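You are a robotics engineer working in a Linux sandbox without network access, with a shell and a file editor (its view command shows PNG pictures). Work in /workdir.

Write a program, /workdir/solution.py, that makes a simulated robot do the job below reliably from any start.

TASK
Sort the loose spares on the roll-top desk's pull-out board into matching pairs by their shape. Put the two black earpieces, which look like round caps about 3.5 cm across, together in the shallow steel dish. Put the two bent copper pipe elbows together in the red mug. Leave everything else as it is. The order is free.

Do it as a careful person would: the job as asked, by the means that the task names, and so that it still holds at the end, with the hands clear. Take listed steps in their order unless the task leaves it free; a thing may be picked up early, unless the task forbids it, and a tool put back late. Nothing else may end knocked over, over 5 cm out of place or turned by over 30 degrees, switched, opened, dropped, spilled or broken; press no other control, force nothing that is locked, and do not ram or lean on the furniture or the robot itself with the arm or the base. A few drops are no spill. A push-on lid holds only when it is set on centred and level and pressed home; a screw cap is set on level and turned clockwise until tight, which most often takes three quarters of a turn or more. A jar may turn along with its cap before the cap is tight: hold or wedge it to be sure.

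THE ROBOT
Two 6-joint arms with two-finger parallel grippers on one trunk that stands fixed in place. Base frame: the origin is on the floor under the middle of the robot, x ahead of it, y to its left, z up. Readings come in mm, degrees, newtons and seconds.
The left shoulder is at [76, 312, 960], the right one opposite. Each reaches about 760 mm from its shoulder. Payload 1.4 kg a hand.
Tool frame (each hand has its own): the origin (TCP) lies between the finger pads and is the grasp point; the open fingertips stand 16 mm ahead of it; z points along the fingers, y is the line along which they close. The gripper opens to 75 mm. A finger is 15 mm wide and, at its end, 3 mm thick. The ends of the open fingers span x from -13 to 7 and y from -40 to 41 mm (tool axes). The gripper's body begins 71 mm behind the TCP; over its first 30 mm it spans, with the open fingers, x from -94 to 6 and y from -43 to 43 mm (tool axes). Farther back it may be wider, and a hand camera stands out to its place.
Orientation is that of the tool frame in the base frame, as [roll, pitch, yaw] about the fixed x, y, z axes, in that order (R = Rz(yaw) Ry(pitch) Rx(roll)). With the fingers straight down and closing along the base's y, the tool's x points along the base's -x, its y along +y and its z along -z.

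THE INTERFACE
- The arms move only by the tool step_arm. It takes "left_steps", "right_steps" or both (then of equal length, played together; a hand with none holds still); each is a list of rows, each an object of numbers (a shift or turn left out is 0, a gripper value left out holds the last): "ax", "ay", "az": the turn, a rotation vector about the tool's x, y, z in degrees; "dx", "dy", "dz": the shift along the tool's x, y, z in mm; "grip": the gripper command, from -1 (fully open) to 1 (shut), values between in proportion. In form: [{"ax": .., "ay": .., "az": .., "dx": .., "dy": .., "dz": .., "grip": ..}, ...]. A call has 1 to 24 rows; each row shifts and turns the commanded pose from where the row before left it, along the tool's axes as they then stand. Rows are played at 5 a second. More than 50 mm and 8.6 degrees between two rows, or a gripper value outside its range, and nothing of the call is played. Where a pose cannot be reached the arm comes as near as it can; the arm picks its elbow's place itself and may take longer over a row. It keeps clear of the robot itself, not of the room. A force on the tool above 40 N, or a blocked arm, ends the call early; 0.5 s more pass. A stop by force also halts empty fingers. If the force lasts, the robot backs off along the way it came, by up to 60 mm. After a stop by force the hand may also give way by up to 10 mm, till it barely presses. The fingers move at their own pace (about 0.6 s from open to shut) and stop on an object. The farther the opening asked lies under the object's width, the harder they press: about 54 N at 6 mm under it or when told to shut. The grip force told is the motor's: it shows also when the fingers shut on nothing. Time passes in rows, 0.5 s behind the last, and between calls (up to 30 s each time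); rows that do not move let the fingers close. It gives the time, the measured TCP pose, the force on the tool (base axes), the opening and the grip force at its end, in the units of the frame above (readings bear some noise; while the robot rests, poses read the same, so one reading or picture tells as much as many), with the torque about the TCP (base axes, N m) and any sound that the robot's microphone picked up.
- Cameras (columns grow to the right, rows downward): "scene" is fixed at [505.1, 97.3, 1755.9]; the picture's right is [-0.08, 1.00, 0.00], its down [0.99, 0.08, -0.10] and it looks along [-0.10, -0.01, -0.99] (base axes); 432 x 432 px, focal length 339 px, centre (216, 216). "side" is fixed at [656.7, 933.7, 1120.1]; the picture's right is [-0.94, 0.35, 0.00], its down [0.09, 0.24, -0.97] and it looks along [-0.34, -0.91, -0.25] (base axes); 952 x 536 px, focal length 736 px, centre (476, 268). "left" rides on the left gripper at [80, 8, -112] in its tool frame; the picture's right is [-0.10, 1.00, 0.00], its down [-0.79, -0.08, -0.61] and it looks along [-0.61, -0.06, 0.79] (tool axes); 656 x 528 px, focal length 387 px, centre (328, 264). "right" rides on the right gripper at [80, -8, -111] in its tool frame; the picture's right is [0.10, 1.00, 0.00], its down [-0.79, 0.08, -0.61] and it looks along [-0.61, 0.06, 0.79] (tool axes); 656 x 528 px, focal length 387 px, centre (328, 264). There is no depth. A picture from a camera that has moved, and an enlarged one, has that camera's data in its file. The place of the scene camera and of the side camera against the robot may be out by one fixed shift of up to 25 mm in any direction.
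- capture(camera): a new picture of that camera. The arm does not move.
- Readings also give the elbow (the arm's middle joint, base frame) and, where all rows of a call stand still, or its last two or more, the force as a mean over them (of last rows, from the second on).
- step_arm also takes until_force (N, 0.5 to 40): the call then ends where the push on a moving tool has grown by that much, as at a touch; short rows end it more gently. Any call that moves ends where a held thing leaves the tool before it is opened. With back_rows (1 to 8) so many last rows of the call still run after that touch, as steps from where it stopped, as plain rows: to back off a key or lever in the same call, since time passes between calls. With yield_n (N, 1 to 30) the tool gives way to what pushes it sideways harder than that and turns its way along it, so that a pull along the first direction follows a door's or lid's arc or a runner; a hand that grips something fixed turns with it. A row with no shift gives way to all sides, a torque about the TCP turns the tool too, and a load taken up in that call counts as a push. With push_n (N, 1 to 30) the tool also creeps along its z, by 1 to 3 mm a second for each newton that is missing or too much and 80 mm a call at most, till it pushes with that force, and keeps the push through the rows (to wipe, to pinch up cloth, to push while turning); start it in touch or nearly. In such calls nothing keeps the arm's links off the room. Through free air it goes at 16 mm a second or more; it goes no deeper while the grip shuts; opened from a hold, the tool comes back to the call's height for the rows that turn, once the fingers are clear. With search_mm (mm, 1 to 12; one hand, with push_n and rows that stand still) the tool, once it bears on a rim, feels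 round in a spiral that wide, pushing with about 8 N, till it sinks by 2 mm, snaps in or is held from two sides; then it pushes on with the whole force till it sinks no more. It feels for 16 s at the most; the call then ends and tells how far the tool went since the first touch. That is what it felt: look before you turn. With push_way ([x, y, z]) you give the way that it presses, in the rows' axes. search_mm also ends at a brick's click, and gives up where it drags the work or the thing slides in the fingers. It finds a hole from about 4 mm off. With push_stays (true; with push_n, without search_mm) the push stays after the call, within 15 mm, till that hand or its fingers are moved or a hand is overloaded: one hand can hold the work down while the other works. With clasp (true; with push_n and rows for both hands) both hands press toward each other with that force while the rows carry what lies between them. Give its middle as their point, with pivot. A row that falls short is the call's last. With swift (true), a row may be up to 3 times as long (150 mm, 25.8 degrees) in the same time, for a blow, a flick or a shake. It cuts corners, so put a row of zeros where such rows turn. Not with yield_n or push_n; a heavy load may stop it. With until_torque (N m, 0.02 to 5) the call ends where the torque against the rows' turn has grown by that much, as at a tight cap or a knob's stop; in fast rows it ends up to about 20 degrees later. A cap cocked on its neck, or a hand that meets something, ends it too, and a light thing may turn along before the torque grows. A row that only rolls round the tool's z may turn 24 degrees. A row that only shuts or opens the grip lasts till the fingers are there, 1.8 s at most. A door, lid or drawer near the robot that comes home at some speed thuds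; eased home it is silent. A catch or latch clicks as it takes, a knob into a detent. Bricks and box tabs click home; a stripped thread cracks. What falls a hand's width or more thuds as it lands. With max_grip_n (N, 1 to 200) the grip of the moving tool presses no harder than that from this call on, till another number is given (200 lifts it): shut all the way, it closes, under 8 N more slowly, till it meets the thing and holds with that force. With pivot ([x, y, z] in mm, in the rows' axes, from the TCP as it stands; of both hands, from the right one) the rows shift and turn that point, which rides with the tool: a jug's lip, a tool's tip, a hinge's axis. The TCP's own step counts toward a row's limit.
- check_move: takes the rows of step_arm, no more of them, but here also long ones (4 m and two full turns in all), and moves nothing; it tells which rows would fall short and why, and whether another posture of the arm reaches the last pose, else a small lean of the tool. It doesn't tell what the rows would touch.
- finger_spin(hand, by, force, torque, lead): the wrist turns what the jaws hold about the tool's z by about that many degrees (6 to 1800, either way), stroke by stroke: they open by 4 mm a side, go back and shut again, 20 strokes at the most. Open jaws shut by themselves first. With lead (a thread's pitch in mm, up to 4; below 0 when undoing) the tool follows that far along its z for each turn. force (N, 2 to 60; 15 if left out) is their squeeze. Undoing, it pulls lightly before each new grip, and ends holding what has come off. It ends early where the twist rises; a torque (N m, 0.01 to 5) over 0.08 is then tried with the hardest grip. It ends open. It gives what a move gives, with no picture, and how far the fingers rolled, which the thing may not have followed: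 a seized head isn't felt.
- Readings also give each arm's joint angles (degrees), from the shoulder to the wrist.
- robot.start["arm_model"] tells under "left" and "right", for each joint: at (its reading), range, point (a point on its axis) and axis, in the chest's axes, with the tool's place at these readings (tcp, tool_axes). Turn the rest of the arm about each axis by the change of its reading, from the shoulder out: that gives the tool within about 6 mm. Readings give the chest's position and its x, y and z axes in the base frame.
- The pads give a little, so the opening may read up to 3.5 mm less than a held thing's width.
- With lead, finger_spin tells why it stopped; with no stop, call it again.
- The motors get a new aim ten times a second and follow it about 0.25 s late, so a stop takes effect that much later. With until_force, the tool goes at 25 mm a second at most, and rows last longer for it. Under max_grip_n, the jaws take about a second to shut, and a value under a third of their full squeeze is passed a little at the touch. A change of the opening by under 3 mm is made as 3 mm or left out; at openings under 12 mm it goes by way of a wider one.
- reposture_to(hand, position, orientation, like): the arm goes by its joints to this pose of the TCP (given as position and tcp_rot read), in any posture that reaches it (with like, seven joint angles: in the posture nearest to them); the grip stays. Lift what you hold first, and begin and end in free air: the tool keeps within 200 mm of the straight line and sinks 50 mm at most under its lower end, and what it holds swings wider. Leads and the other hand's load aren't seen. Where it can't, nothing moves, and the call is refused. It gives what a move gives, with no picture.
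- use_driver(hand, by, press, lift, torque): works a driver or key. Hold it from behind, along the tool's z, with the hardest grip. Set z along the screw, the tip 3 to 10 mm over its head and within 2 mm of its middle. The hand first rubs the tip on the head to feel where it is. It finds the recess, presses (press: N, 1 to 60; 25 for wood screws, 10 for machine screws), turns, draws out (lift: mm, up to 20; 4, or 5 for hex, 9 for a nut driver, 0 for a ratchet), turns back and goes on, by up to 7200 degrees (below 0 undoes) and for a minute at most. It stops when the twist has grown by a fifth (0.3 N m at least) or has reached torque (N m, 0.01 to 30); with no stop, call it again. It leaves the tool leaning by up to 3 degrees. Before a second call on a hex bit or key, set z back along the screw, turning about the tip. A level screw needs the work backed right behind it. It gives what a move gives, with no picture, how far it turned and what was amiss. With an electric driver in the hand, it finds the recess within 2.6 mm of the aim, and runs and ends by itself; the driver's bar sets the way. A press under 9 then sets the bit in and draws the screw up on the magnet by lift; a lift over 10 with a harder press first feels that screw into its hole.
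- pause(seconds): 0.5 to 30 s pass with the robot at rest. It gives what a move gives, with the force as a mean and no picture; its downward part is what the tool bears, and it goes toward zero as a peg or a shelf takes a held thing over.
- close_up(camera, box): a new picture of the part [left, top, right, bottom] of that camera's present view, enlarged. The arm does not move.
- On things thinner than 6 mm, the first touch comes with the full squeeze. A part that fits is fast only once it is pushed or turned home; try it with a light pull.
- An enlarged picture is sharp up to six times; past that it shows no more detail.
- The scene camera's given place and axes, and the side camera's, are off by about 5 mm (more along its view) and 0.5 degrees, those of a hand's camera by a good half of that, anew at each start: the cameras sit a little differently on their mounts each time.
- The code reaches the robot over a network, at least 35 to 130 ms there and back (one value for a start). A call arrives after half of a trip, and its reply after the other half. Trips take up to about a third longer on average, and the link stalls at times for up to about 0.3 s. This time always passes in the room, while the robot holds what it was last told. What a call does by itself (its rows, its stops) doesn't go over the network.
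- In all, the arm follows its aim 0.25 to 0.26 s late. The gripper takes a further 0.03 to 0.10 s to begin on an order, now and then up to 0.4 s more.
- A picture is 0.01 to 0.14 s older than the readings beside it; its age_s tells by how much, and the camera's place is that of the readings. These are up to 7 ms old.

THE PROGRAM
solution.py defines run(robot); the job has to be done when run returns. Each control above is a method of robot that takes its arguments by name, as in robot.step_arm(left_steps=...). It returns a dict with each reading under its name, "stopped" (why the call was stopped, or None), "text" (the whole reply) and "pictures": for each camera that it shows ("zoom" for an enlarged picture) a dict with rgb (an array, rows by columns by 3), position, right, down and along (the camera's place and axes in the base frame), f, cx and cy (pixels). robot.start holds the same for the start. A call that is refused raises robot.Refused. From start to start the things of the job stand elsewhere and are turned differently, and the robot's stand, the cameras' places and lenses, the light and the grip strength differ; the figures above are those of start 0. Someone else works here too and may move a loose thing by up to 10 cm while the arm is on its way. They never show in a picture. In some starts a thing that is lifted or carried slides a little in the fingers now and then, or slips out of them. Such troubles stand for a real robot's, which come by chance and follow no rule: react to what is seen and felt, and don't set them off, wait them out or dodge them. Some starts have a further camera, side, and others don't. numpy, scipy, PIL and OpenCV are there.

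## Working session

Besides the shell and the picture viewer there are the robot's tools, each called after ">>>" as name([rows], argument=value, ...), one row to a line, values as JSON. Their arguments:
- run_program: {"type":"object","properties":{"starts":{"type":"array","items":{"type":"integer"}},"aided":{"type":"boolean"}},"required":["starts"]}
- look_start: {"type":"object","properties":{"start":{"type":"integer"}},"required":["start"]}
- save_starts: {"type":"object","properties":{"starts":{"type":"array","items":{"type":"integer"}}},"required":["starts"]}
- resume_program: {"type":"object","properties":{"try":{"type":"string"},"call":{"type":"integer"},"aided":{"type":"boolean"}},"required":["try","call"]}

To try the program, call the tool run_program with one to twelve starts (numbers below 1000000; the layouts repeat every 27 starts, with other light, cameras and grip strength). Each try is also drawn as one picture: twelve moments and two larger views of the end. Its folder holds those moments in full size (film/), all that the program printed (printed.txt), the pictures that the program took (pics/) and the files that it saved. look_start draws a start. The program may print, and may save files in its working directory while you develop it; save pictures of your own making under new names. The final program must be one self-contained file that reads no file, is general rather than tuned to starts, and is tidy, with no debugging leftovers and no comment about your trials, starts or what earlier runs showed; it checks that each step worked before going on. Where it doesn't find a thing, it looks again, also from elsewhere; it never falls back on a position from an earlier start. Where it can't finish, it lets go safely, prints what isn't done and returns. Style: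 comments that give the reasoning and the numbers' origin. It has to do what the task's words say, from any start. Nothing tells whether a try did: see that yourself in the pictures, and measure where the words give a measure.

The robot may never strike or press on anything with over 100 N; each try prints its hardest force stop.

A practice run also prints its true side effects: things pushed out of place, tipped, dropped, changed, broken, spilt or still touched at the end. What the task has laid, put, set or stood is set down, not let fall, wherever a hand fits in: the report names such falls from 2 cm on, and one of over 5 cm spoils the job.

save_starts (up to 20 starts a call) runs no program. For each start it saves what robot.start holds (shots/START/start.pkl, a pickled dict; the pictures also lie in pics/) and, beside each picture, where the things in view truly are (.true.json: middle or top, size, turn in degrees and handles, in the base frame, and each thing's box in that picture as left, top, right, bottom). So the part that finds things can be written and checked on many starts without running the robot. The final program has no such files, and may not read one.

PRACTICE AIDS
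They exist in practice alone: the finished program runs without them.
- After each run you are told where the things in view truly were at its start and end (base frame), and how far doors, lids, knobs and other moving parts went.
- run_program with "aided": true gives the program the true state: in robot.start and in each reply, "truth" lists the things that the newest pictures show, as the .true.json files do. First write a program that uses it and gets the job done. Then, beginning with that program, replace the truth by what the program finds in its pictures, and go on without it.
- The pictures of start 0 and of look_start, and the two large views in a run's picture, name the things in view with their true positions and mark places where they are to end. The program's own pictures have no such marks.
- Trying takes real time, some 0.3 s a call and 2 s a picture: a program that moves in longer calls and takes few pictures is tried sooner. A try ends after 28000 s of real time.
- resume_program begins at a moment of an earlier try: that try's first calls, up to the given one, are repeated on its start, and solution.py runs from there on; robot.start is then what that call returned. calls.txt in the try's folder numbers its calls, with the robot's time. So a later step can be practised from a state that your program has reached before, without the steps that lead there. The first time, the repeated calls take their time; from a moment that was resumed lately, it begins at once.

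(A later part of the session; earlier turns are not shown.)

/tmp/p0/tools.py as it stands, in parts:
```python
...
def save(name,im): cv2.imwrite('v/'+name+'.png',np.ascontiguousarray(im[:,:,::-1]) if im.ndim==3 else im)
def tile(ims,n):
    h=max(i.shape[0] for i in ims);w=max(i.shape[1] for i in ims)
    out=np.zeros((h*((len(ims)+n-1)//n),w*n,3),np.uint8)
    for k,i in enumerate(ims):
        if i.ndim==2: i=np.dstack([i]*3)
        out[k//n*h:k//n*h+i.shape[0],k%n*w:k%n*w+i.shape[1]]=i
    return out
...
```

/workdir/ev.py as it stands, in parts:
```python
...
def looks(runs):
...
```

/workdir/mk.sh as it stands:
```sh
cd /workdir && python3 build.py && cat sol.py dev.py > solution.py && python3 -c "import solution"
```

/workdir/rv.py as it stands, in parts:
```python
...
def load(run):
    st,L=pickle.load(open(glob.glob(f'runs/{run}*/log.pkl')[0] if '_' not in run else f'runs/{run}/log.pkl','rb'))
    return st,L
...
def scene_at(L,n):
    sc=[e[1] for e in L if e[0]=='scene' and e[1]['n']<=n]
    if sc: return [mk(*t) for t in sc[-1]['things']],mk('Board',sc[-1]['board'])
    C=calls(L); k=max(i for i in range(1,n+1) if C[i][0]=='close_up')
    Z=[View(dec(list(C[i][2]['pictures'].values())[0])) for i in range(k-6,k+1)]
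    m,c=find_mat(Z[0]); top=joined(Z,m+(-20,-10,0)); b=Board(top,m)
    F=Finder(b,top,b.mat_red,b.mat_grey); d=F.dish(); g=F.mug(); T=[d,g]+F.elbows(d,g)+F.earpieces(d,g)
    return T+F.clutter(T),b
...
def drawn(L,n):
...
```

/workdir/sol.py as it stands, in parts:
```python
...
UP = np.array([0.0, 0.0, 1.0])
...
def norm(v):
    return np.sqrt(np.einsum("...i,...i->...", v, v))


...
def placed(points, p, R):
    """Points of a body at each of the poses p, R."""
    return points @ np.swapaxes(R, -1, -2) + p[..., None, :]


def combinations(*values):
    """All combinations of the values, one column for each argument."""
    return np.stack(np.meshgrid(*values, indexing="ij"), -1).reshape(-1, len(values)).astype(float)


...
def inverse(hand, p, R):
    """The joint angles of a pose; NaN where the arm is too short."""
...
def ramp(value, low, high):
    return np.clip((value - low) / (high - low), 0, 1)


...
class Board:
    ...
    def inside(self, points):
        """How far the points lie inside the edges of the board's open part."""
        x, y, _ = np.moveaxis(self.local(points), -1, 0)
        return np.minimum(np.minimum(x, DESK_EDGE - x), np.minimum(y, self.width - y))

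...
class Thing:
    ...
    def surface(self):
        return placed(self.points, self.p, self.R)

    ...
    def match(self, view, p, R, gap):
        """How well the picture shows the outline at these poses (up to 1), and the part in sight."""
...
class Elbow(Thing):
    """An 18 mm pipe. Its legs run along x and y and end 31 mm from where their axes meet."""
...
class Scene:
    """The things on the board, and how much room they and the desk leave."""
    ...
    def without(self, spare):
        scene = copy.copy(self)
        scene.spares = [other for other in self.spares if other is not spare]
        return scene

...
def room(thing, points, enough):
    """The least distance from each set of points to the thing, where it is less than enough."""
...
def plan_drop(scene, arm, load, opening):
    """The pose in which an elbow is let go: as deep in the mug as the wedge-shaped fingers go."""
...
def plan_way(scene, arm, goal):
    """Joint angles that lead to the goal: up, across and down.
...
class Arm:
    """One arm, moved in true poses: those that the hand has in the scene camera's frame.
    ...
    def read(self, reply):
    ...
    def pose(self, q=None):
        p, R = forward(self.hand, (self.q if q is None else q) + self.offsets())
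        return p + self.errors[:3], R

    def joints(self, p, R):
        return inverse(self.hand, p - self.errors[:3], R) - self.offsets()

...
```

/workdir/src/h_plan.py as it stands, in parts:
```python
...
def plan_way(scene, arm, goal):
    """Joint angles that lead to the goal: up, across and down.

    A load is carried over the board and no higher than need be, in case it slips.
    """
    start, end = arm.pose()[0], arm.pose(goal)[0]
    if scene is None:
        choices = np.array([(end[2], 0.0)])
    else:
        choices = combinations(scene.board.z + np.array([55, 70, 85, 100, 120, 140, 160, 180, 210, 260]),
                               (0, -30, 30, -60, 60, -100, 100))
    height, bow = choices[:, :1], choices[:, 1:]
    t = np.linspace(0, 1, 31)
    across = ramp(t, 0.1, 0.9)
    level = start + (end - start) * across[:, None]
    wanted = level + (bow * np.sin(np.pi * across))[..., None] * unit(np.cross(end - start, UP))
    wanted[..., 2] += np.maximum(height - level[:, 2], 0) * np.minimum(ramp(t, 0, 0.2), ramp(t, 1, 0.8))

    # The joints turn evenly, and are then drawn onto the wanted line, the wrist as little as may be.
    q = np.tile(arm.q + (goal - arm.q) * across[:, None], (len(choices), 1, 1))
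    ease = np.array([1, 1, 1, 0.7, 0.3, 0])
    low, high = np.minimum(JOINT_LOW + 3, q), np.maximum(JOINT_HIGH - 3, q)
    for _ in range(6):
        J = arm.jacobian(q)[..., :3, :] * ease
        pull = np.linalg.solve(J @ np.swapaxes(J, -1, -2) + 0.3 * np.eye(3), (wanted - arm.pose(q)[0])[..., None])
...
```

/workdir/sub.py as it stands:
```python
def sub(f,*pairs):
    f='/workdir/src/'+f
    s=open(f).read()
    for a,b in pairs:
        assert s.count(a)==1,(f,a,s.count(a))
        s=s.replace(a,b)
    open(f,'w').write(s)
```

```bash
cd /workdir; grep -n "DROOP\|\.core\|core =" src/*.py; cat > dr.py <<'EOF'
"""release cost and carry heights with and without the droop allowance"""
from rv import *
import sol
from multiprocessing import Pool
def one(d):
    st,L=load(d[5:]);looks=[e[1] for e in L if e[0]=='look'];out=[]
    class Rb: start=st
    for z,a in zip(looks,looks[1:]):
        if a['load'] and not z['load'] and 'elbow' in a['load'][0]:
            arm=Arm(Rb,a['hand']);arm.q=inverse(a['hand'],*a['pose']);arm.opening=a['opening'];arm.located=True
            if np.isnan(arm.q).any(): continue
            T,b=scene_at(L,a['n']);sc=Scene(b);sc.dish,sc.mug=T[:2];sc.spares=[t for t in T if isinstance(t,(Elbow,Earpiece))];sc.clutter=[t for t in T if isinstance(t,Clutter)]
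            t=Elbow(a['load'][1]);t.R=a['load'][2];arm.load=t
            sc=sc.without(min(sc.spares,key=lambda s:norm((s.p-a['pose'][0])[:2])));row=[]
            for droop in (26,35):
                sol.DROOP=droop;r=plan_drop(sc,arm,t,arm.opening+12)
                if droop==26: sol.DROOP=0
                q=plan_way(sc,arm,arm.joints(r.p+r.away,r.R))
                qq=np.column_stack([np.interp(np.linspace(0,30,121),np.arange(31),x) for x in q.T]);p,R=arm.pose(qq);H=placed(t.surface(),p,R)
                row+=[r.cost,H[...,2].min(1).max()-b.z,H[...,2].min(1).mean()-b.z,room(sc.mug,H-35*UP,60).min(),b.inside(p).min()]
            out.append(row)
    return out
if __name__=='__main__':
    with Pool(2) as P: out=np.array(sum(P.map(one,sorted(glob.glob('runs/013_*')+glob.glob('runs/014_*')),1),[]))
    np.set_printoptions(precision=1,suppress=True,linewidth=200);print(len(out),'cost maxh meanh droop-room inside (old | new)');print(np.percentile(out,[0,3,10,50,90,100],axis=0))
EOF
time python3 dr.py
```

```text
src/e_things.py:20:        self.p, self.R, self.roll, self.score = np.array(p, float), rot(2, yaw) @ rot(0, roll), roll, 0.0
src/e_things.py:39:        return other.distance(placed(self.core, self.p, self.R)).min() < 0
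src/e_things.py:66:        found.p, found.R, found.score = self.p + x * (1, 1, 0), rot(2, x[2]) @ self.R, best
src/e_things.py:85:        found.score = best
src/e_things.py:98:    least_score, sure_score = 0.48, 0.6
src/e_things.py:104:    along, core = unit(np.gradient(axis, axis=0)), axis[1:-1]
src/e_things.py:168:    least_score, sure_score = 0.52, 0.6
src/e_things.py:172:    core = 0.6 * points
src/e_things.py:373:        score = mean_in(steel, 35) - mean_in(steel, 46, 40)
src/e_things.py:380:        score = mean_in(glaze, 22, 19) * mean_in(free * ramp(red, 0.42, 0.32), 18, 15) ** 2
src/g_chart.py:83:        score = ((own * charted).sum(-1) * weight).sum() / (weight.sum() + 3000 / step ** 2)
src/h_plan.py:7:DROOP = 35.0     # by which an elbow hangs lower once it has swung down about the end of a leg
src/h_plan.py:175:        away = way_out(R, share, np.maximum(depth, 0) + DROOP + 30)
src/h_plan.py:293:        cost += short_of(room(scene.mug, placed(arm.load.surface(), p, R) - DROOP * UP, 20), 20, 3)
src/i_control.py:102:            shift, score = Fingers(p, R, self.opening).shift_in(view)
47 cost maxh meanh droop-room inside (old | new)
[[  0.4 134.   81.1  -2.6   4.7   0.4 155.6 137.4   9.8   4.7]
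 [  0.5 134.2  84.9  -2.5   7.8   0.5 156.8 138.2  11.9   7.8]
 [  0.7 134.4  87.1  -2.4  14.    0.7 157.6 139.   12.6  14. ]
 [  1.6 136.8 117.7  -1.   37.7   1.6 162.7 144.1  14.4  41.4]
 [  3.5 161.  137.    8.4  52.6   3.3 186.2 160.6  16.7  55.1]
 [  4.5 193.5 164.4  11.3  67.4   4.6 193.7 165.2  19.1  69.1]]
real	2m36.019s
user	4m34.549s
sys	0m15.436s
```

```bash
cd /workdir; cat > /tmp/e.py <<'EOF'
from sub import sub
sub('h_plan.py',
('''    if scene is None:
        choices = np.array([(end[2], 0.0)])
    else:
        choices = combinations(scene.board.z + np.array([55, 70, 85, 100, 120, 140, 160, 180, 210, 260]),
                               (0, -30, 30, -60, 60, -100, 100))
    height, bow = choices[:, :1], choices[:, 1:]
''','''    # The ways differ in height, in how far they bow sideways, and in the share of the way that the rise takes.
    if scene is None:
        choices = np.array([(end[2], 0, 0.2)])
    else:
        choices = combinations(scene.board.z + np.array([55, 70, 85, 100, 120, 140, 160, 180, 210, 260]),
                               (0, -30, 30, -60, 60, -100, 100), (0.2, 0.7) if arm.load else (0.2,))
    height, bow, risen = choices.T[..., None]
'''),
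("np.minimum(ramp(t, 0, 0.2), ramp(t, 1, 0.8))","np.minimum(ramp(t, 0, risen), ramp(t, 1, 0.8))"))
EOF
PYTHONPATH=. python3 /tmp/e.py; sh mk.sh; sed -i 's/for droop in (26,35):/for droop in (35,):/' dr.py; time python3 dr.py
```

```text
47 cost maxh meanh droop-room inside (old | new)
[[  0.4 146.9 117.2   9.8   4.7]
 [  0.5 148.  117.4  12.3   7.8]
 [  0.7 152.9 118.8  13.   14. ]
 [  1.6 168.9 129.9  14.9  38. ]
 [  3.3 183.2 144.5  16.7  55.1]
 [  4.6 193.7 165.2  19.1  69.1]]
real	1m27.720s
user	2m41.172s
sys	0m8.880s
```

>>> run_program(starts=[112,113,114,115,116,117,118,119,120,121,122,123])

```text
start 112: the program ran to its end; ended at 382 s after 156 calls; force stops 0; side effects: none; picture: runs/019_start112/film.png
truly, at the start (base frame, mm): earpiece middle [646.0, 120.0, 750.0], turned -150.0 degrees; steel parts dish middle [525.0, -18.0, 759.0], turned 180.0 degrees; earpiece middle [635.0, 77.0, 751.0], turned -150.0 degrees; copper elbow middle [553.0, 183.0, 744.0], turned -160.0 degrees; mug middle [495.0, -180.0, 783.0], turned -90.0 degrees; copper elbow middle [630.0, -167.0, 744.0], turned -50.0 degrees; case opener middle [560.0, 117.0, 747.0], turned 155.0 degrees; work mat middle [570.0, 5.0, 736.0], turned -179.0 degrees; wristwatch middle [638.0, 206.0, 741.0], turned -140.0 degrees
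truly, at the end (base frame, mm): earpiece middle [516.0, -44.0, 764.0], turned -164.0 degrees; steel parts dish middle [526.0, -18.0, 759.0], turned 180.0 degrees; earpiece middle [554.0, -7.0, 765.0], turned -96.0 degrees; copper elbow middle [499.0, -162.0, 753.0], turned -171.0 degrees; mug middle [495.0, -180.0, 783.0], turned -90.0 degrees; copper elbow middle [486.0, -165.0, 771.0], turned 93.0 degrees; black desk chair backrest middle [207.0, 605.0, 742.0], turned to -0.0 degrees (shut 0.0, open 18.0)
truly, parts that move: black desk chair backrest turns from 0 (shut) to 18 (open) degrees: -0 at the start, -0 to -0 on the way, -0 at the end; roll-top desk right writing board slides from 0 (shut) to 320 (open) mm: 300 at the start, 299.8 to 300 on the way, 299.8 at the end
Trying again: the copper elbow is not where it was.
Done: earpieces in the dish, elbows in the mug.

start 113: the program ran to its end; ended at 340 s after 140 calls; force stops 0; side effects: none; picture: runs/019_start113/film.png
truly, at the start (base frame, mm): earpiece middle [596.0, 220.0, 750.0], turned -150.0 degrees; steel parts dish middle [475.0, 83.0, 759.0], turned 180.0 degrees; earpiece middle [585.0, 177.0, 751.0], turned -150.0 degrees; copper elbow middle [503.0, 284.0, 744.0], turned -160.0 degrees; mug middle [445.0, -79.0, 783.0], turned -90.0 degrees; copper elbow middle [580.0, -66.0, 744.0], turned -50.0 degrees; black desk chair backrest middle [157.0, 705.0, 742.0], turned to -0.0 degrees (shut 0.0, open 18.0); work mat middle [520.0, 105.0, 736.0], turned -179.0 degrees
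truly, at the end (base frame, mm): earpiece middle [490.0, 60.0, 764.0], turned -161.0 degrees; steel parts dish middle [475.0, 82.0, 759.0], turned -180.0 degrees; earpiece middle [469.0, 110.0, 765.0], turned -118.0 degrees; copper elbow middle [446.0, -62.0, 753.0], turned -66.0 degrees; mug middle [445.0, -80.0, 783.0], turned -90.0 degrees; copper elbow middle [441.0, -64.0, 771.0], turned 26.0 degrees; case opener middle [510.0, 217.0, 747.0], turned 155.0 degrees
truly, parts that move: black desk chair backrest turns from 0 (shut) to 18 (open) degrees: -0 at the start, -0 to -0 on the way, -0 at the end; roll-top desk right writing board slides from 0 (shut) to 320 (open) mm: 300 at the start, 300 to 300 on the way, 300 at the end
Trying again: the copper elbow has slid in the fingers.
Trying again: the earpiece is not where it was.
Done: earpieces in the dish, elbows in the mug.

start 114: the program ran to its end; ended at 328 s after 134 calls; force stops 0; side effects: none; picture: runs/019_start114/film.png
truly, at the start (base frame, mm): earpiece middle [646.0, 170.0, 750.0], turned -150.0 degrees; steel parts dish middle [525.0, 33.0, 759.0], turned 180.0 degrees; earpiece middle [635.0, 127.0, 751.0], turned -150.0 degrees; copper elbow middle [427.0, 218.0, 744.0], turned -32.0 degrees; mug middle [488.0, -136.0, 783.0], turned -129.0 degrees; copper elbow middle [627.0, -154.0, 744.0], turned -136.0 degrees; case opener middle [560.0, 167.0, 747.0], turned 155.0 degrees; work mat middle [570.0, 55.0, 736.0], turned -179.0 degrees
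truly, at the end (base frame, mm): earpiece middle [500.0, 21.0, 764.0], turned -146.0 degrees; steel parts dish middle [525.0, 32.0, 759.0], turned 180.0 degrees; earpiece middle [548.0, 13.0, 765.0], turned -82.0 degrees; copper elbow middle [499.0, -127.0, 752.0], turned -143.0 degrees; mug middle [488.0, -137.0, 783.0], turned -129.0 degrees; copper elbow middle [500.0, -119.0, 771.0], turned 110.0 degrees; black desk chair backrest middle [207.0, 655.0, 742.0], turned to -0.0 degrees (shut 0.0, open 18.0)
truly, parts that move: black desk chair backrest turns from 0 (shut) to 18 (open) degrees: -0 at the start, -0 to -0 on the way, -0 at the end; roll-top desk right writing board slides from 0 (shut) to 320 (open) mm: 300 at the start, 299.9 to 300 on the way, 299.9 at the end
Done: earpieces in the dish, elbows in the mug.

start 115: the program ran to its end; ended at 337 s after 145 calls; force stops 0; side effects: none; picture: runs/019_start115/film.png
truly, at the start (base frame, mm): earpiece middle [697.0, 170.0, 750.0], turned -150.0 degrees; steel parts dish middle [575.0, 32.0, 759.0], turned 180.0 degrees; earpiece middle [685.0, 127.0, 751.0], turned -150.0 degrees; copper elbow middle [498.0, 238.0, 744.0], turned 53.0 degrees; mug middle [545.0, -130.0, 783.0], turned -90.0 degrees; copper elbow middle [695.0, -111.0, 744.0], turned -45.0 degrees; case opener middle [610.0, 167.0, 747.0], turned 155.0 degrees; work mat middle [620.0, 55.0, 736.0], turned -179.0 degrees
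truly, at the end (base frame, mm): earpiece middle [553.0, 17.0, 764.0], turned -167.0 degrees; steel parts dish middle [576.0, 32.0, 759.0], turned 180.0 degrees; earpiece middle [605.0, 41.0, 765.0], turned -121.0 degrees; copper elbow middle [545.0, -125.0, 752.0], turned 126.0 degrees; mug middle [545.0, -130.0, 783.0], turned -90.0 degrees; copper elbow middle [541.0, -115.0, 771.0], turned -106.0 degrees; black desk chair backrest middle [257.0, 655.0, 742.0], turned to -0.0 degrees (shut 0.0, open 18.0)
truly, parts that move: black desk chair backrest turns from 0 (shut) to 18 (open) degrees: -0 at the start, -0 to -0 on the way, -0 at the end; roll-top desk right writing board slides from 0 (shut) to 320 (open) mm: 300 at the start, 299.9 to 300 on the way, 299.9 at the end
Trying again: the earpiece is not where it was.
Done: earpieces in the dish, elbows in the mug.

start 116: the program ran to its end; ended at 324 s after 136 calls; force stops 0; side effects: none; picture: runs/019_start116/film.png
truly, at the start (base frame, mm): earpiece middle [647.0, 220.0, 750.0], turned -150.0 degrees; steel parts dish middle [525.0, 82.0, 759.0], turned 180.0 degrees; earpiece middle [635.0, 177.0, 751.0], turned -150.0 degrees; copper elbow middle [553.0, 283.0, 744.0], turned -160.0 degrees; mug middle [495.0, -80.0, 783.0], turned -90.0 degrees; copper elbow middle [630.0, -67.0, 744.0], turned -50.0 degrees; case opener middle [560.0, 217.0, 747.0], turned 155.0 degrees; work mat middle [570.0, 105.0, 736.0], turned -179.0 degrees; wristwatch middle [638.0, 306.0, 741.0], turned -140.0 degrees
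truly, at the end (base frame, mm): earpiece middle [555.0, 87.0, 764.0], turned -90.0 degrees; steel parts dish middle [525.0, 82.0, 759.0], turned 180.0 degrees; earpiece middle [509.0, 61.0, 765.0], turned -167.0 degrees; copper elbow middle [491.0, -63.0, 753.0], turned 169.0 degrees; mug middle [495.0, -80.0, 783.0], turned -90.0 degrees; copper elbow middle [498.0, -70.0, 780.0], turned 81.0 degrees; case opener middle [560.0, 217.0, 747.0], turned 155.0 degrees
truly, parts that move: roll-top desk right writing board slides from 0 (shut) to 320 (open) mm: 300 at the start, 300 to 300 on the way, 300 at the end
Done: earpieces in the dish, elbows in the mug.

start 117: the program ran to its end; ended at 454 s after 197 calls; force stops 0; side effects: none; picture: runs/019_start117/film.png
truly, at the start (base frame, mm): earpiece middle [696.0, 270.0, 750.0], turned -150.0 degrees; steel parts dish middle [575.0, 133.0, 759.0], turned 180.0 degrees; earpiece middle [685.0, 227.0, 751.0], turned -150.0 degrees; copper elbow middle [556.0, 347.0, 744.0], turned -83.0 degrees; mug middle [521.0, -3.0, 785.0], turned -177.0 degrees; copper elbow middle [695.0, -23.0, 744.0], turned -38.0 degrees; case opener middle [610.0, 267.0, 747.0], turned 155.0 degrees; work mat middle [620.0, 155.0, 736.0], turned -179.0 degrees
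truly, at the end (base frame, mm): earpiece middle [568.0, 160.0, 764.0], turned -66.0 degrees; steel parts dish middle [576.0, 132.0, 759.0], turned 180.0 degrees; earpiece middle [595.0, 108.0, 765.0], turned -174.0 degrees; copper elbow middle [540.0, -5.0, 753.0], turned 110.0 degrees; mug middle [521.0, -4.0, 785.0], turned -177.0 degrees; copper elbow middle [545.0, -1.0, 771.0], turned 0.0 degrees
truly, parts that move: roll-top desk right writing board slides from 0 (shut) to 320 (open) mm: 300 at the start, 299.8 to 300 on the way, 299.8 at the end
Trying again: the copper elbow slipped out.
Trying again: the copper elbow is not where it was.
Trying again: the earpiece is not where it was.
Done: earpieces in the dish, elbows in the mug.

start 118: the program ran to its end; ended at 334 s after 147 calls; force stops 0; side effects: none; picture: runs/019_start118/film.png
truly, at the start (base frame, mm): earpiece middle [697.0, 220.0, 750.0], turned -150.0 degrees; steel parts dish middle [575.0, 82.0, 759.0], turned 180.0 degrees; earpiece middle [685.0, 177.0, 751.0], turned -150.0 degrees; copper elbow middle [497.0, 276.0, 744.0], turned -17.0 degrees; mug middle [545.0, -80.0, 783.0], turned -90.0 degrees; copper elbow middle [654.0, -102.0, 744.0], turned -102.0 degrees; case opener middle [610.0, 217.0, 747.0], turned 155.0 degrees
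truly, at the end (base frame, mm): earpiece middle [552.0, 69.0, 764.0], turned 159.0 degrees; steel parts dish middle [575.0, 82.0, 759.0], turned 180.0 degrees; earpiece middle [603.0, 75.0, 765.0], turned -143.0 degrees; copper elbow middle [542.0, -79.0, 762.0], turned 91.0 degrees; mug middle [545.0, -80.0, 783.0], turned -90.0 degrees; copper elbow middle [550.0, -61.0, 763.0], turned -34.0 degrees
truly, parts that move: roll-top desk right writing board slides from 0 (shut) to 320 (open) mm: 300 at the start, 299.9 to 300 on the way, 299.9 at the end
Trying again: the copper elbow is not where it was.
Done: earpieces in the dish, elbows in the mug.

start 119: the program ran to its end; ended at 347 s after 140 calls; force stops 0; side effects: none; picture: runs/019_start119/film.png
truly, at the start (base frame, mm): earpiece middle [597.0, 220.0, 750.0], turned -150.0 degrees; steel parts dish middle [475.0, 82.0, 759.0], turned 180.0 degrees; earpiece middle [585.0, 177.0, 751.0], turned -150.0 degrees; copper elbow middle [492.0, 289.0, 744.0], turned -142.0 degrees; mug middle [414.0, -83.0, 783.0], turned -144.0 degrees; copper elbow middle [578.0, -95.0, 744.0], turned -131.0 degrees; black desk chair backrest middle [157.0, 705.0, 742.0], turned to -0.0 degrees (shut 0.0, open 18.0); work mat middle [520.0, 105.0, 736.0], turned -179.0 degrees
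truly, at the end (base frame, mm): earpiece middle [482.0, 111.0, 764.0], turned -86.0 degrees; steel parts dish middle [475.0, 82.0, 759.0], turned 180.0 degrees; earpiece middle [469.0, 54.0, 765.0], turned -155.0 degrees; copper elbow middle [426.0, -77.0, 752.0], turned -72.0 degrees; mug middle [415.0, -83.0, 783.0], turned -144.0 degrees; copper elbow middle [425.0, -74.0, 770.0], turned -154.0 degrees; case opener middle [510.0, 217.0, 747.0], turned 155.0 degrees
truly, parts that move: black desk chair backrest turns from 0 (shut) to 18 (open) degrees: -0 at the start, -0 to -0 on the way, -0 at the end; roll-top desk right writing board slides from 0 (shut) to 320 (open) mm: 300 at the start, 299.9 to 300 on the way, 299.9 at the end
Trying again: the earpiece is not where it was.
Done: earpieces in the dish, elbows in the mug.

start 120: the program ran to its end; ended at 349 s after 136 calls; force stops 0; side effects: none; picture: runs/019_start120/film.png
truly, at the start (base frame, mm): earpiece middle [647.0, 170.0, 750.0], turned -150.0 degrees; steel parts dish middle [525.0, 32.0, 759.0], turned 180.0 degrees; earpiece middle [635.0, 127.0, 751.0], turned -150.0 degrees; copper elbow middle [505.0, 250.0, 744.0], turned -141.0 degrees; mug middle [467.0, -128.0, 783.0], turned -114.0 degrees; copper elbow middle [612.0, -164.0, 744.0], turned 102.0 degrees; case opener middle [560.0, 167.0, 747.0], turned 155.0 degrees; work mat middle [570.0, 55.0, 736.0], turned -179.0 degrees
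truly, at the end (base frame, mm): earpiece middle [515.0, 6.0, 764.0], turned 161.0 degrees; steel parts dish middle [525.0, 32.0, 759.0], turned 180.0 degrees; earpiece middle [511.0, 58.0, 765.0], turned 150.0 degrees; copper elbow middle [478.0, -114.0, 753.0], turned 80.0 degrees; mug middle [467.0, -128.0, 783.0], turned -114.0 degrees; copper elbow middle [465.0, -114.0, 771.0], turned 91.0 degrees; black desk chair backrest middle [207.0, 655.0, 742.0], turned to -0.0 degrees (shut 0.0, open 18.0)
truly, parts that move: black desk chair backrest turns from 0 (shut) to 18 (open) degrees: -0 at the start, -0 to -0 on the way, -0 at the end; roll-top desk right writing board slides from 0 (shut) to 320 (open) mm: 300 at the start, 300 to 300 on the way, 300 at the end
Trying again: the earpiece is not where it was.
Done: earpieces in the dish, elbows in the mug.

start 121: the program ran to its end; ended at 325 s after 136 calls; force stops 0; side effects: none; picture: runs/019_start121/film.png
truly, at the start (base frame, mm): earpiece middle [646.0, 120.0, 750.0], turned -150.0 degrees; steel parts dish middle [525.0, -18.0, 759.0], turned 180.0 degrees; earpiece middle [635.0, 77.0, 751.0], turned -150.0 degrees; copper elbow middle [438.0, 109.0, 744.0], turned 28.0 degrees; mug middle [481.0, -170.0, 784.0], turned 177.0 degrees; copper elbow middle [622.0, -194.0, 744.0], turned -128.0 degrees; black desk chair backrest middle [207.0, 605.0, 742.0], turned to -0.0 degrees (shut 0.0, open 18.0); work mat middle [570.0, 5.0, 736.0], turned -179.0 degrees
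truly, at the end (base frame, mm): earpiece middle [498.0, -5.0, 764.0], turned -120.0 degrees; steel parts dish middle [525.0, -18.0, 759.0], turned 180.0 degrees; earpiece middle [552.0, -30.0, 765.0], turned -89.0 degrees; copper elbow middle [497.0, -175.0, 763.0], turned 90.0 degrees; mug middle [482.0, -170.0, 784.0], turned 177.0 degrees; copper elbow middle [486.0, -183.0, 780.0], turned 90.0 degrees; black desk chair backrest middle [207.0, 605.0, 742.0], turned to -0.0 degrees (shut 0.0, open 18.0)
truly, parts that move: black desk chair backrest turns from 0 (shut) to 18 (open) degrees: -0 at the start, -0 to -0 on the way, -0 at the end; roll-top desk right writing board slides from 0 (shut) to 320 (open) mm: 300 at the start, 299.9 to 300 on the way, 299.9 at the end
Done: earpieces in the dish, elbows in the mug.

start 122: the program ran to its end; ended at 323 s after 140 calls; force stops 0; side effects: none; picture: runs/019_start122/film.png
truly, at the start (base frame, mm): earpiece middle [696.0, 170.0, 750.0], turned -150.0 degrees; steel parts dish middle [575.0, 32.0, 759.0], turned 180.0 degrees; earpiece middle [685.0, 127.0, 751.0], turned -150.0 degrees; copper elbow middle [474.0, 186.0, 744.0], turned -67.0 degrees; mug middle [505.0, -127.0, 783.0], turned -95.0 degrees; copper elbow middle [655.0, -116.0, 744.0], turned 158.0 degrees; case opener middle [610.0, 167.0, 747.0], turned 155.0 degrees; work mat middle [620.0, 55.0, 736.0], turned -179.0 degrees
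truly, at the end (base frame, mm): earpiece middle [553.0, 14.0, 764.0], turned -178.0 degrees; steel parts dish middle [575.0, 32.0, 759.0], turned 180.0 degrees; earpiece middle [605.0, 33.0, 765.0], turned -144.0 degrees; copper elbow middle [506.0, -113.0, 752.0], turned -64.0 degrees; mug middle [505.0, -127.0, 783.0], turned -95.0 degrees; copper elbow middle [506.0, -104.0, 765.0], turned 51.0 degrees; black desk chair backrest middle [257.0, 655.0, 742.0], turned to -0.0 degrees (shut 0.0, open 18.0)
truly, parts that move: black desk chair backrest turns from 0 (shut) to 18 (open) degrees: -0 at the start, -0 to -0 on the way, -0 at the end; roll-top desk right writing board slides from 0 (shut) to 320 (open) mm: 300 at the start, 299.9 to 300 on the way, 299.9 at the end
Done: earpieces in the dish, elbows in the mug.

start 123: the program ran to its end; ended at 348 s after 143 calls; force stops 0; side effects: none; picture: runs/019_start123/film.png
truly, at the start (base frame, mm): earpiece middle [647.0, 170.0, 750.0], turned -150.0 degrees; steel parts dish middle [525.0, 32.0, 759.0], turned 180.0 degrees; earpiece middle [635.0, 127.0, 751.0], turned -150.0 degrees; copper elbow middle [521.0, 231.0, 744.0], turned 74.0 degrees; mug middle [495.0, -130.0, 783.0], turned -90.0 degrees; copper elbow middle [587.0, -156.0, 744.0], turned -99.0 degrees; case opener middle [560.0, 167.0, 747.0], turned 155.0 degrees; work mat middle [570.0, 55.0, 736.0], turned -179.0 degrees
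truly, at the end (base frame, mm): earpiece middle [502.0, 16.0, 764.0], turned 168.0 degrees; steel parts dish middle [525.0, 32.0, 759.0], turned 180.0 degrees; earpiece middle [535.0, 56.0, 765.0], turned -176.0 degrees; copper elbow middle [492.0, -126.0, 752.0], turned 130.0 degrees; mug middle [495.0, -130.0, 783.0], turned -90.0 degrees; copper elbow middle [498.0, -112.0, 771.0], turned -176.0 degrees; black desk chair backrest middle [207.0, 655.0, 742.0], turned to -0.0 degrees (shut 0.0, open 18.0)
truly, parts that move: black desk chair backrest turns from 0 (shut) to 18 (open) degrees: -0 at the start, -0 to -0 on the way, -0 at the end; roll-top desk right writing board slides from 0 (shut) to 320 (open) mm: 300 at the start, 299.9 to 300 on the way, 299.9 at the end
Trying again: the copper elbow is not where it was.
Done: earpieces in the dish, elbows in the mug.
```

```bash
cd /workdir; for s in 112 113 115 117 118 119 120 123; do echo "== $s"; grep -E "survey|OVER" runs/019_start$s/notes.txt | sed -e 's/steel d [^c]*red mug [^]]*] [0-9.]*//' | cut -c1-190 | grep -B1 -A1 OVER; done; grep -v "  reg" runs/019_start117/notes.txt | head -32 | cut -c1-170
```

```text
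== 112
[10] survey  copper  [ 638. -184.  764.] 0.80 copper  [557. 158. 764.] 0.66 earpiec [643.  74. 770.] 0.88 earpiec [655. 116. 770.] 0.85 4 copper 4 0
[20] OVER the copper elbow is not where it was
[28] survey  copper  [ 638. -184.  764.] 0.83 copper  [469. 185. 764.] 0.76 earpiec [643.  74. 770.] 0.87 earpiec [655. 117. 770.] 0.84 4 copper 5 0
== 113
[10] survey  copper  [577. -81. 755.] 0.80 copper  [485. 290. 755.] 0.73 earpiec [579. 177. 762.] 0.86 earpiec [591. 220. 762.] 0.84 4 copper 6 0
[28] OVER the copper elbow has slid in the fingers
[47] survey  copper  [577. -81. 755.] 0.80 earpiec [579. 177. 762.] 0.87 earpiec [591. 220. 762.] 0.85 4 copper 747 1
[75] survey  earpiec [579. 177. 762.] 0.87 earpiec [591. 220. 762.] 0.85 4 copper 1217 2
[78] OVER the earpiece is not where it was
[86] survey  earpiec [550. 186. 762.] 0.87 earpiec [592. 220. 762.] 0.84 4 copper 1226 2
== 115
[108] survey  earpiec [599.  47. 787.] 0.97 earpiec [692. 176. 774.] 0.87 3 copper 1133 2
[111] OVER the earpiece is not where it was
[119] survey  earpiec [599.  48. 787.] 0.96 earpiec [666. 160. 774.] 0.84 3 copper 1128 2
== 117
[43] survey  copper  [689. -33. 761.] 0.86 earpiec [676. 232. 768.] 0.92 earpiec [688. 275. 768.] 0.89 4 copper 807 1
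[59] OVER the copper elbow slipped out
[68] survey  copper  [664. -38. 761.] 0.81 earpiec [676. 232. 768.] 0.92 earpiec [688. 275. 768.] 0.89 4 copper 811 1
[72] OVER the copper elbow is not where it was
[81] survey  copper  [665. -39. 761.] 0.81 earpiec [676. 232. 768.] 0.92 earpiec [688. 275. 768.] 0.89 4 copper 810 1
[119] survey  earpiec [676. 232. 768.] 0.92 earpiec [688. 275. 768.] 0.89 4 copper 1147 2
[122] OVER the earpiece is not where it was
[130] survey  earpiec [646. 237. 768.] 0.90 earpiec [688. 275. 768.] 0.90 4 copper 1161 2
== 118
[42] survey  copper  [ 646. -119.  767.] 0.76 earpiec [698. 213. 773.] 0.92 earpiec [688. 169. 773.] 0.91 3 copper 456 1
[50] OVER the copper elbow is not where it was
[58] survey  copper  [675. -87. 767.] 0.81 earpiec [698. 213. 773.] 0.92 earpiec [688. 169. 773.] 0.91 3 copper 452 1
== 119
[103] survey  earpiec [468.  61. 787.] 1.02 earpiec [597. 228. 773.] 0.86 4 copper 1184 2
[106] OVER the earpiece is not where it was
[114] survey  earpiec [468.  61. 787.] 1.02 earpiec [570. 156. 773.] 0.79 4 copper 1183 2
== 120
[72] survey  earpiec [638. 116. 766.] 0.89 earpiec [651. 159. 766.] 0.86 4 copper 1240 2
[75] OVER the earpiece is not where it was
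[83] survey  earpiec [651. 159. 766.] 0.86 earpiec [609. 128. 766.] 0.86 4 copper 1242 2
== 123
[10] survey  copper  [ 583. -159.  761.] 0.83 copper  [539. 243. 761.] 0.82 earpiec [641. 133. 767.] 0.85 earpiec [654. 175. 767.] 0.81 4 copper 6 0
[18] OVER the copper elbow is not where it was
[26] survey  copper  [458. 242. 761.] 0.85 copper  [ 582. -159.  761.] 0.83 earpiec [640. 133. 767.] 0.80 earpiec [653. 176. 767.] 0.80 4 copper 6 0
[10] survey steel d [566. 137. 797.] 0.97 red mug [531.  -2. 848.] 0.95 copper  [689. -33. 761.] 0.86 copper  [536. 341. 761.] 0.78 earpiec [676. 232. 768.] 0.92 earpiec 
[14] grasp copper elbow left 0.00
[18] check copper elbow 0.81 [ 1.  -1.3 -0.4] 3.60
[21] check copper elbow 0.89 [0.3 0.3 0. ] 0.00
[22] miss 0.93 [-0.5  0.1 -0.8]
[23] width 17.20 18
[26] load 17.20 0.39 0.84 0.79 [1.4 0.  1.5] [0.9 0.  2.4]
[26] release 1.31
[29] load 17.20 0.83 0.88 0.81 [-1.7  0.   2.3] [-3.   0.   6.4]
[29] check red mug 0.84 [-2.  -5.4  2.5] 0.00
[31] load 17.20 0.82 0.88 0.80 [-1.7  0.   2.3] [-0.8  0.   3.4]
[31] check red mug 0.84 [-2.5 -5.1  2.5] 0.00
[32] miss 2.22 [-2.1 -0.7  0.3]
[43] new copper 807
[43] survey steel d [566. 137. 797.] 0.97 red mug [531.  -2. 848.] 0.95 copper  [689. -33. 761.] 0.86 earpiec [676. 232. 768.] 0.92 earpiec [688. 275. 768.] 0.89 4 copper
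[49] grasp copper elbow right 5.66
[53] check copper elbow 0.67 [-1.   0.  -0.5] -3.80
[56] check copper elbow 0.69 [-0.1 -0.1 -0.1] -0.60
[57] miss 2.20 [-0.6 -0.5  0.6]
[58] width 38.60 40
[59] STOPPED stopped in row 8 (right hand): the held thing left the tool; the commanded pose is now the measured one | t: 170.8
left_position: [227.6, 329.7, 1020.9]
left_tcp_rot: [-180.0, -0.1, -179.9]
left_force: [0.7, -1.3, -0.4]
left_torque: [0.01, 0.01, 0.02]
left_width: 0.0
left_finger_force: 5.7
left_joint angles: [-8.0, -11.9, 0.0, 105.9, 86.1, 90.0, -7.9]
left_elbow: [25.9, 295.0, 1218.1]
right_position: [6
[59] OVER the copper elbow slipped out
[68] new copper 0
```

```bash
cd /workdir; cat > gs.py <<'EOF'
import glob,re,sys,collections
C=collections.Counter();ex=collections.defaultdict(list)
for f in sorted(sum([glob.glob(f'runs/{t}_*/notes.txt') for t in sys.argv[1:]],[])):
    L=open(f).read().split('\n');cur=None
    for l in L:
        m=re.match(r'\[(\d+)\] width (\S+) (\S+)',l)
        if m: cur=[m[3],'ok',m[1],m[2]]
        elif cur and ('OVER' in l or 'INJECT' in l) and cur[1]=='ok': cur[1]=l.split('] ')[1][:50] if 'OVER' in l else 'inject'
        elif cur and 'survey' in l:
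            C[cur[0],cur[1]]+=1
            if cur[1] not in('ok','inject'): ex[cur[0],cur[1]].append(f[5:8]+'_'+f[14:-10]+':'+cur[2]+'/'+cur[3])
            cur=None
for k in sorted(C): print(k,C[k],ex[k][:8])
EOF
python3 gs.py 013 014 015 016 018 019; python3 rv.py 019_start117 53 56 72 85 88; grep -v "  reg" runs/019_start117/notes.txt | sed -n '33,52p' | cut -c1-150
```

```text
('18', 'OVER the copper elbow has slid in the fingers') 4 ['013_17:23/17.20', '013_18:49/17.10', '018_107:57/17.40', '019_113:22/17.20']
('18', 'OVER the copper elbow slipped out') 1 ['014_15:24/17.40']
('18', 'inject') 31 []
('18', 'ok') 104 []
('35', 'OVER the earpiece slipped out') 1 ['015_14:305/35.60']
('35', 'OVER the fingers did not close on the earpiece as ') 3 ['016_21:96/24.60', '016_21:139/24.60', '016_21:156/24.80']
('35', 'inject') 32 []
('35', 'ok') 101 []
('40', 'OVER the copper elbow has slid in the fingers') 1 ['014_34:55/38.40']
('40', 'OVER the copper elbow slipped out') 1 ['019_117:58/38.60']
('40', 'ok') 5 []
('45', 'inject') 2 []
('45', 'ok') 7 []
[68] survey steel d [566. 137. 797.] 0.98 red mug [531.  -2. 848.] 0.95 copper  [664. -38. 761.] 0.81 earpiec [676. 232. 768.] 0.92 earpiec [688. 275.
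[68] grasp copper elbow left 3.64
[72] check copper elbow 0.38 [-1.  -0.6  0.1] -1.20
[72] OVER the copper elbow is not where it was
[81] survey steel d [566. 137. 797.] 0.98 red mug [531.  -2. 848.] 0.95 copper  [665. -39. 761.] 0.81 earpiec [676. 232. 768.] 0.92 earpiec [688. 275.
[81] grasp copper elbow left 3.42
[85] check red mug 0.86 [-1.6  2.   2.5] 0.00
[85] check copper elbow 0.42 [ 0.1 -0.3  0. ] -1.20
[96] miss 4.69 [ 2.2 -1.   2.5]
[97] width 17.20 18
[100] load 17.20 0.28 0.51 0.41 [-2.4  0.   2.2] [3.4 0.  2.5]
[100] release 1.02
[103] load 17.20 0.40 0.76 0.64 [-2.8 -0.   0.5] [-3.   0.   2.1]
[103] check red mug 0.91 [-0.6  0.6  0.9] 0.00
[106] load 17.20 0.66 0.83 0.76 [-1.3  0.   3.3] [-1.9  0.   4.3]
[106] check red mug 0.92 [0.  0.6 0.6] 0.00
[108] miss 1.55 [ 0.7 -1.1  0.6]
[119] new copper 368
[119] survey steel d [567. 137. 797.] 0.98 red mug [531.  -2. 848.] 0.95 earpiec [676. 232. 768.] 0.92 earpiec [688. 275. 768.] 0.89 4 copper 1147 2
[119] grasp earpiece left 2.37Traceback (most recent call last):
  File "/workdir/rv.py", line 39, in <module>
    st,L=load(sys.argv[1]); save('a',tile([drawn(L,int(n)) for n in sys.argv[2:]],3))
                                           ~~~~~^^^^^^^^^^
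  File "/workdir/rv.py", line 28, in drawn
    v,k=view_at(L,n); im=(255*(v.rgb/255.)**0.8).astype(np.uint8).copy(); T,b=scene_at(L,n); p,R=k['pose']
        ~~~~~~~^^^^^
  File "/workdir/rv.py", line 21, in view_at
    k=[e[1] for e in L if e[0]=='look' and e[1]['n']==n][0]
      ~~~~~~~~~~~~~~~~~~~~~~~~~~~~~~~~~~~~~~~~~~~~~~~~~~^^^
IndexError: list index out of range
```

```bash
cd /workdir; python3 - <<'EOF'
from rv import *
st,L=load('019_start117');print([e[1]['n'] for e in L if e[0]=='look'])
ns=[n for n in [e[1]['n'] for e in L if e[0]=='look'] if 52<n<101]
save('a',tile([drawn(L,n) for n in ns],3))
EOF
```

```text
[12, 14, 18, 21, 26, 29, 31, 46, 49, 53, 56, 72, 85, 90, 100, 103, 106, 122, 133, 138, 144, 146, 151, 166, 169, 179, 181, 184]
```

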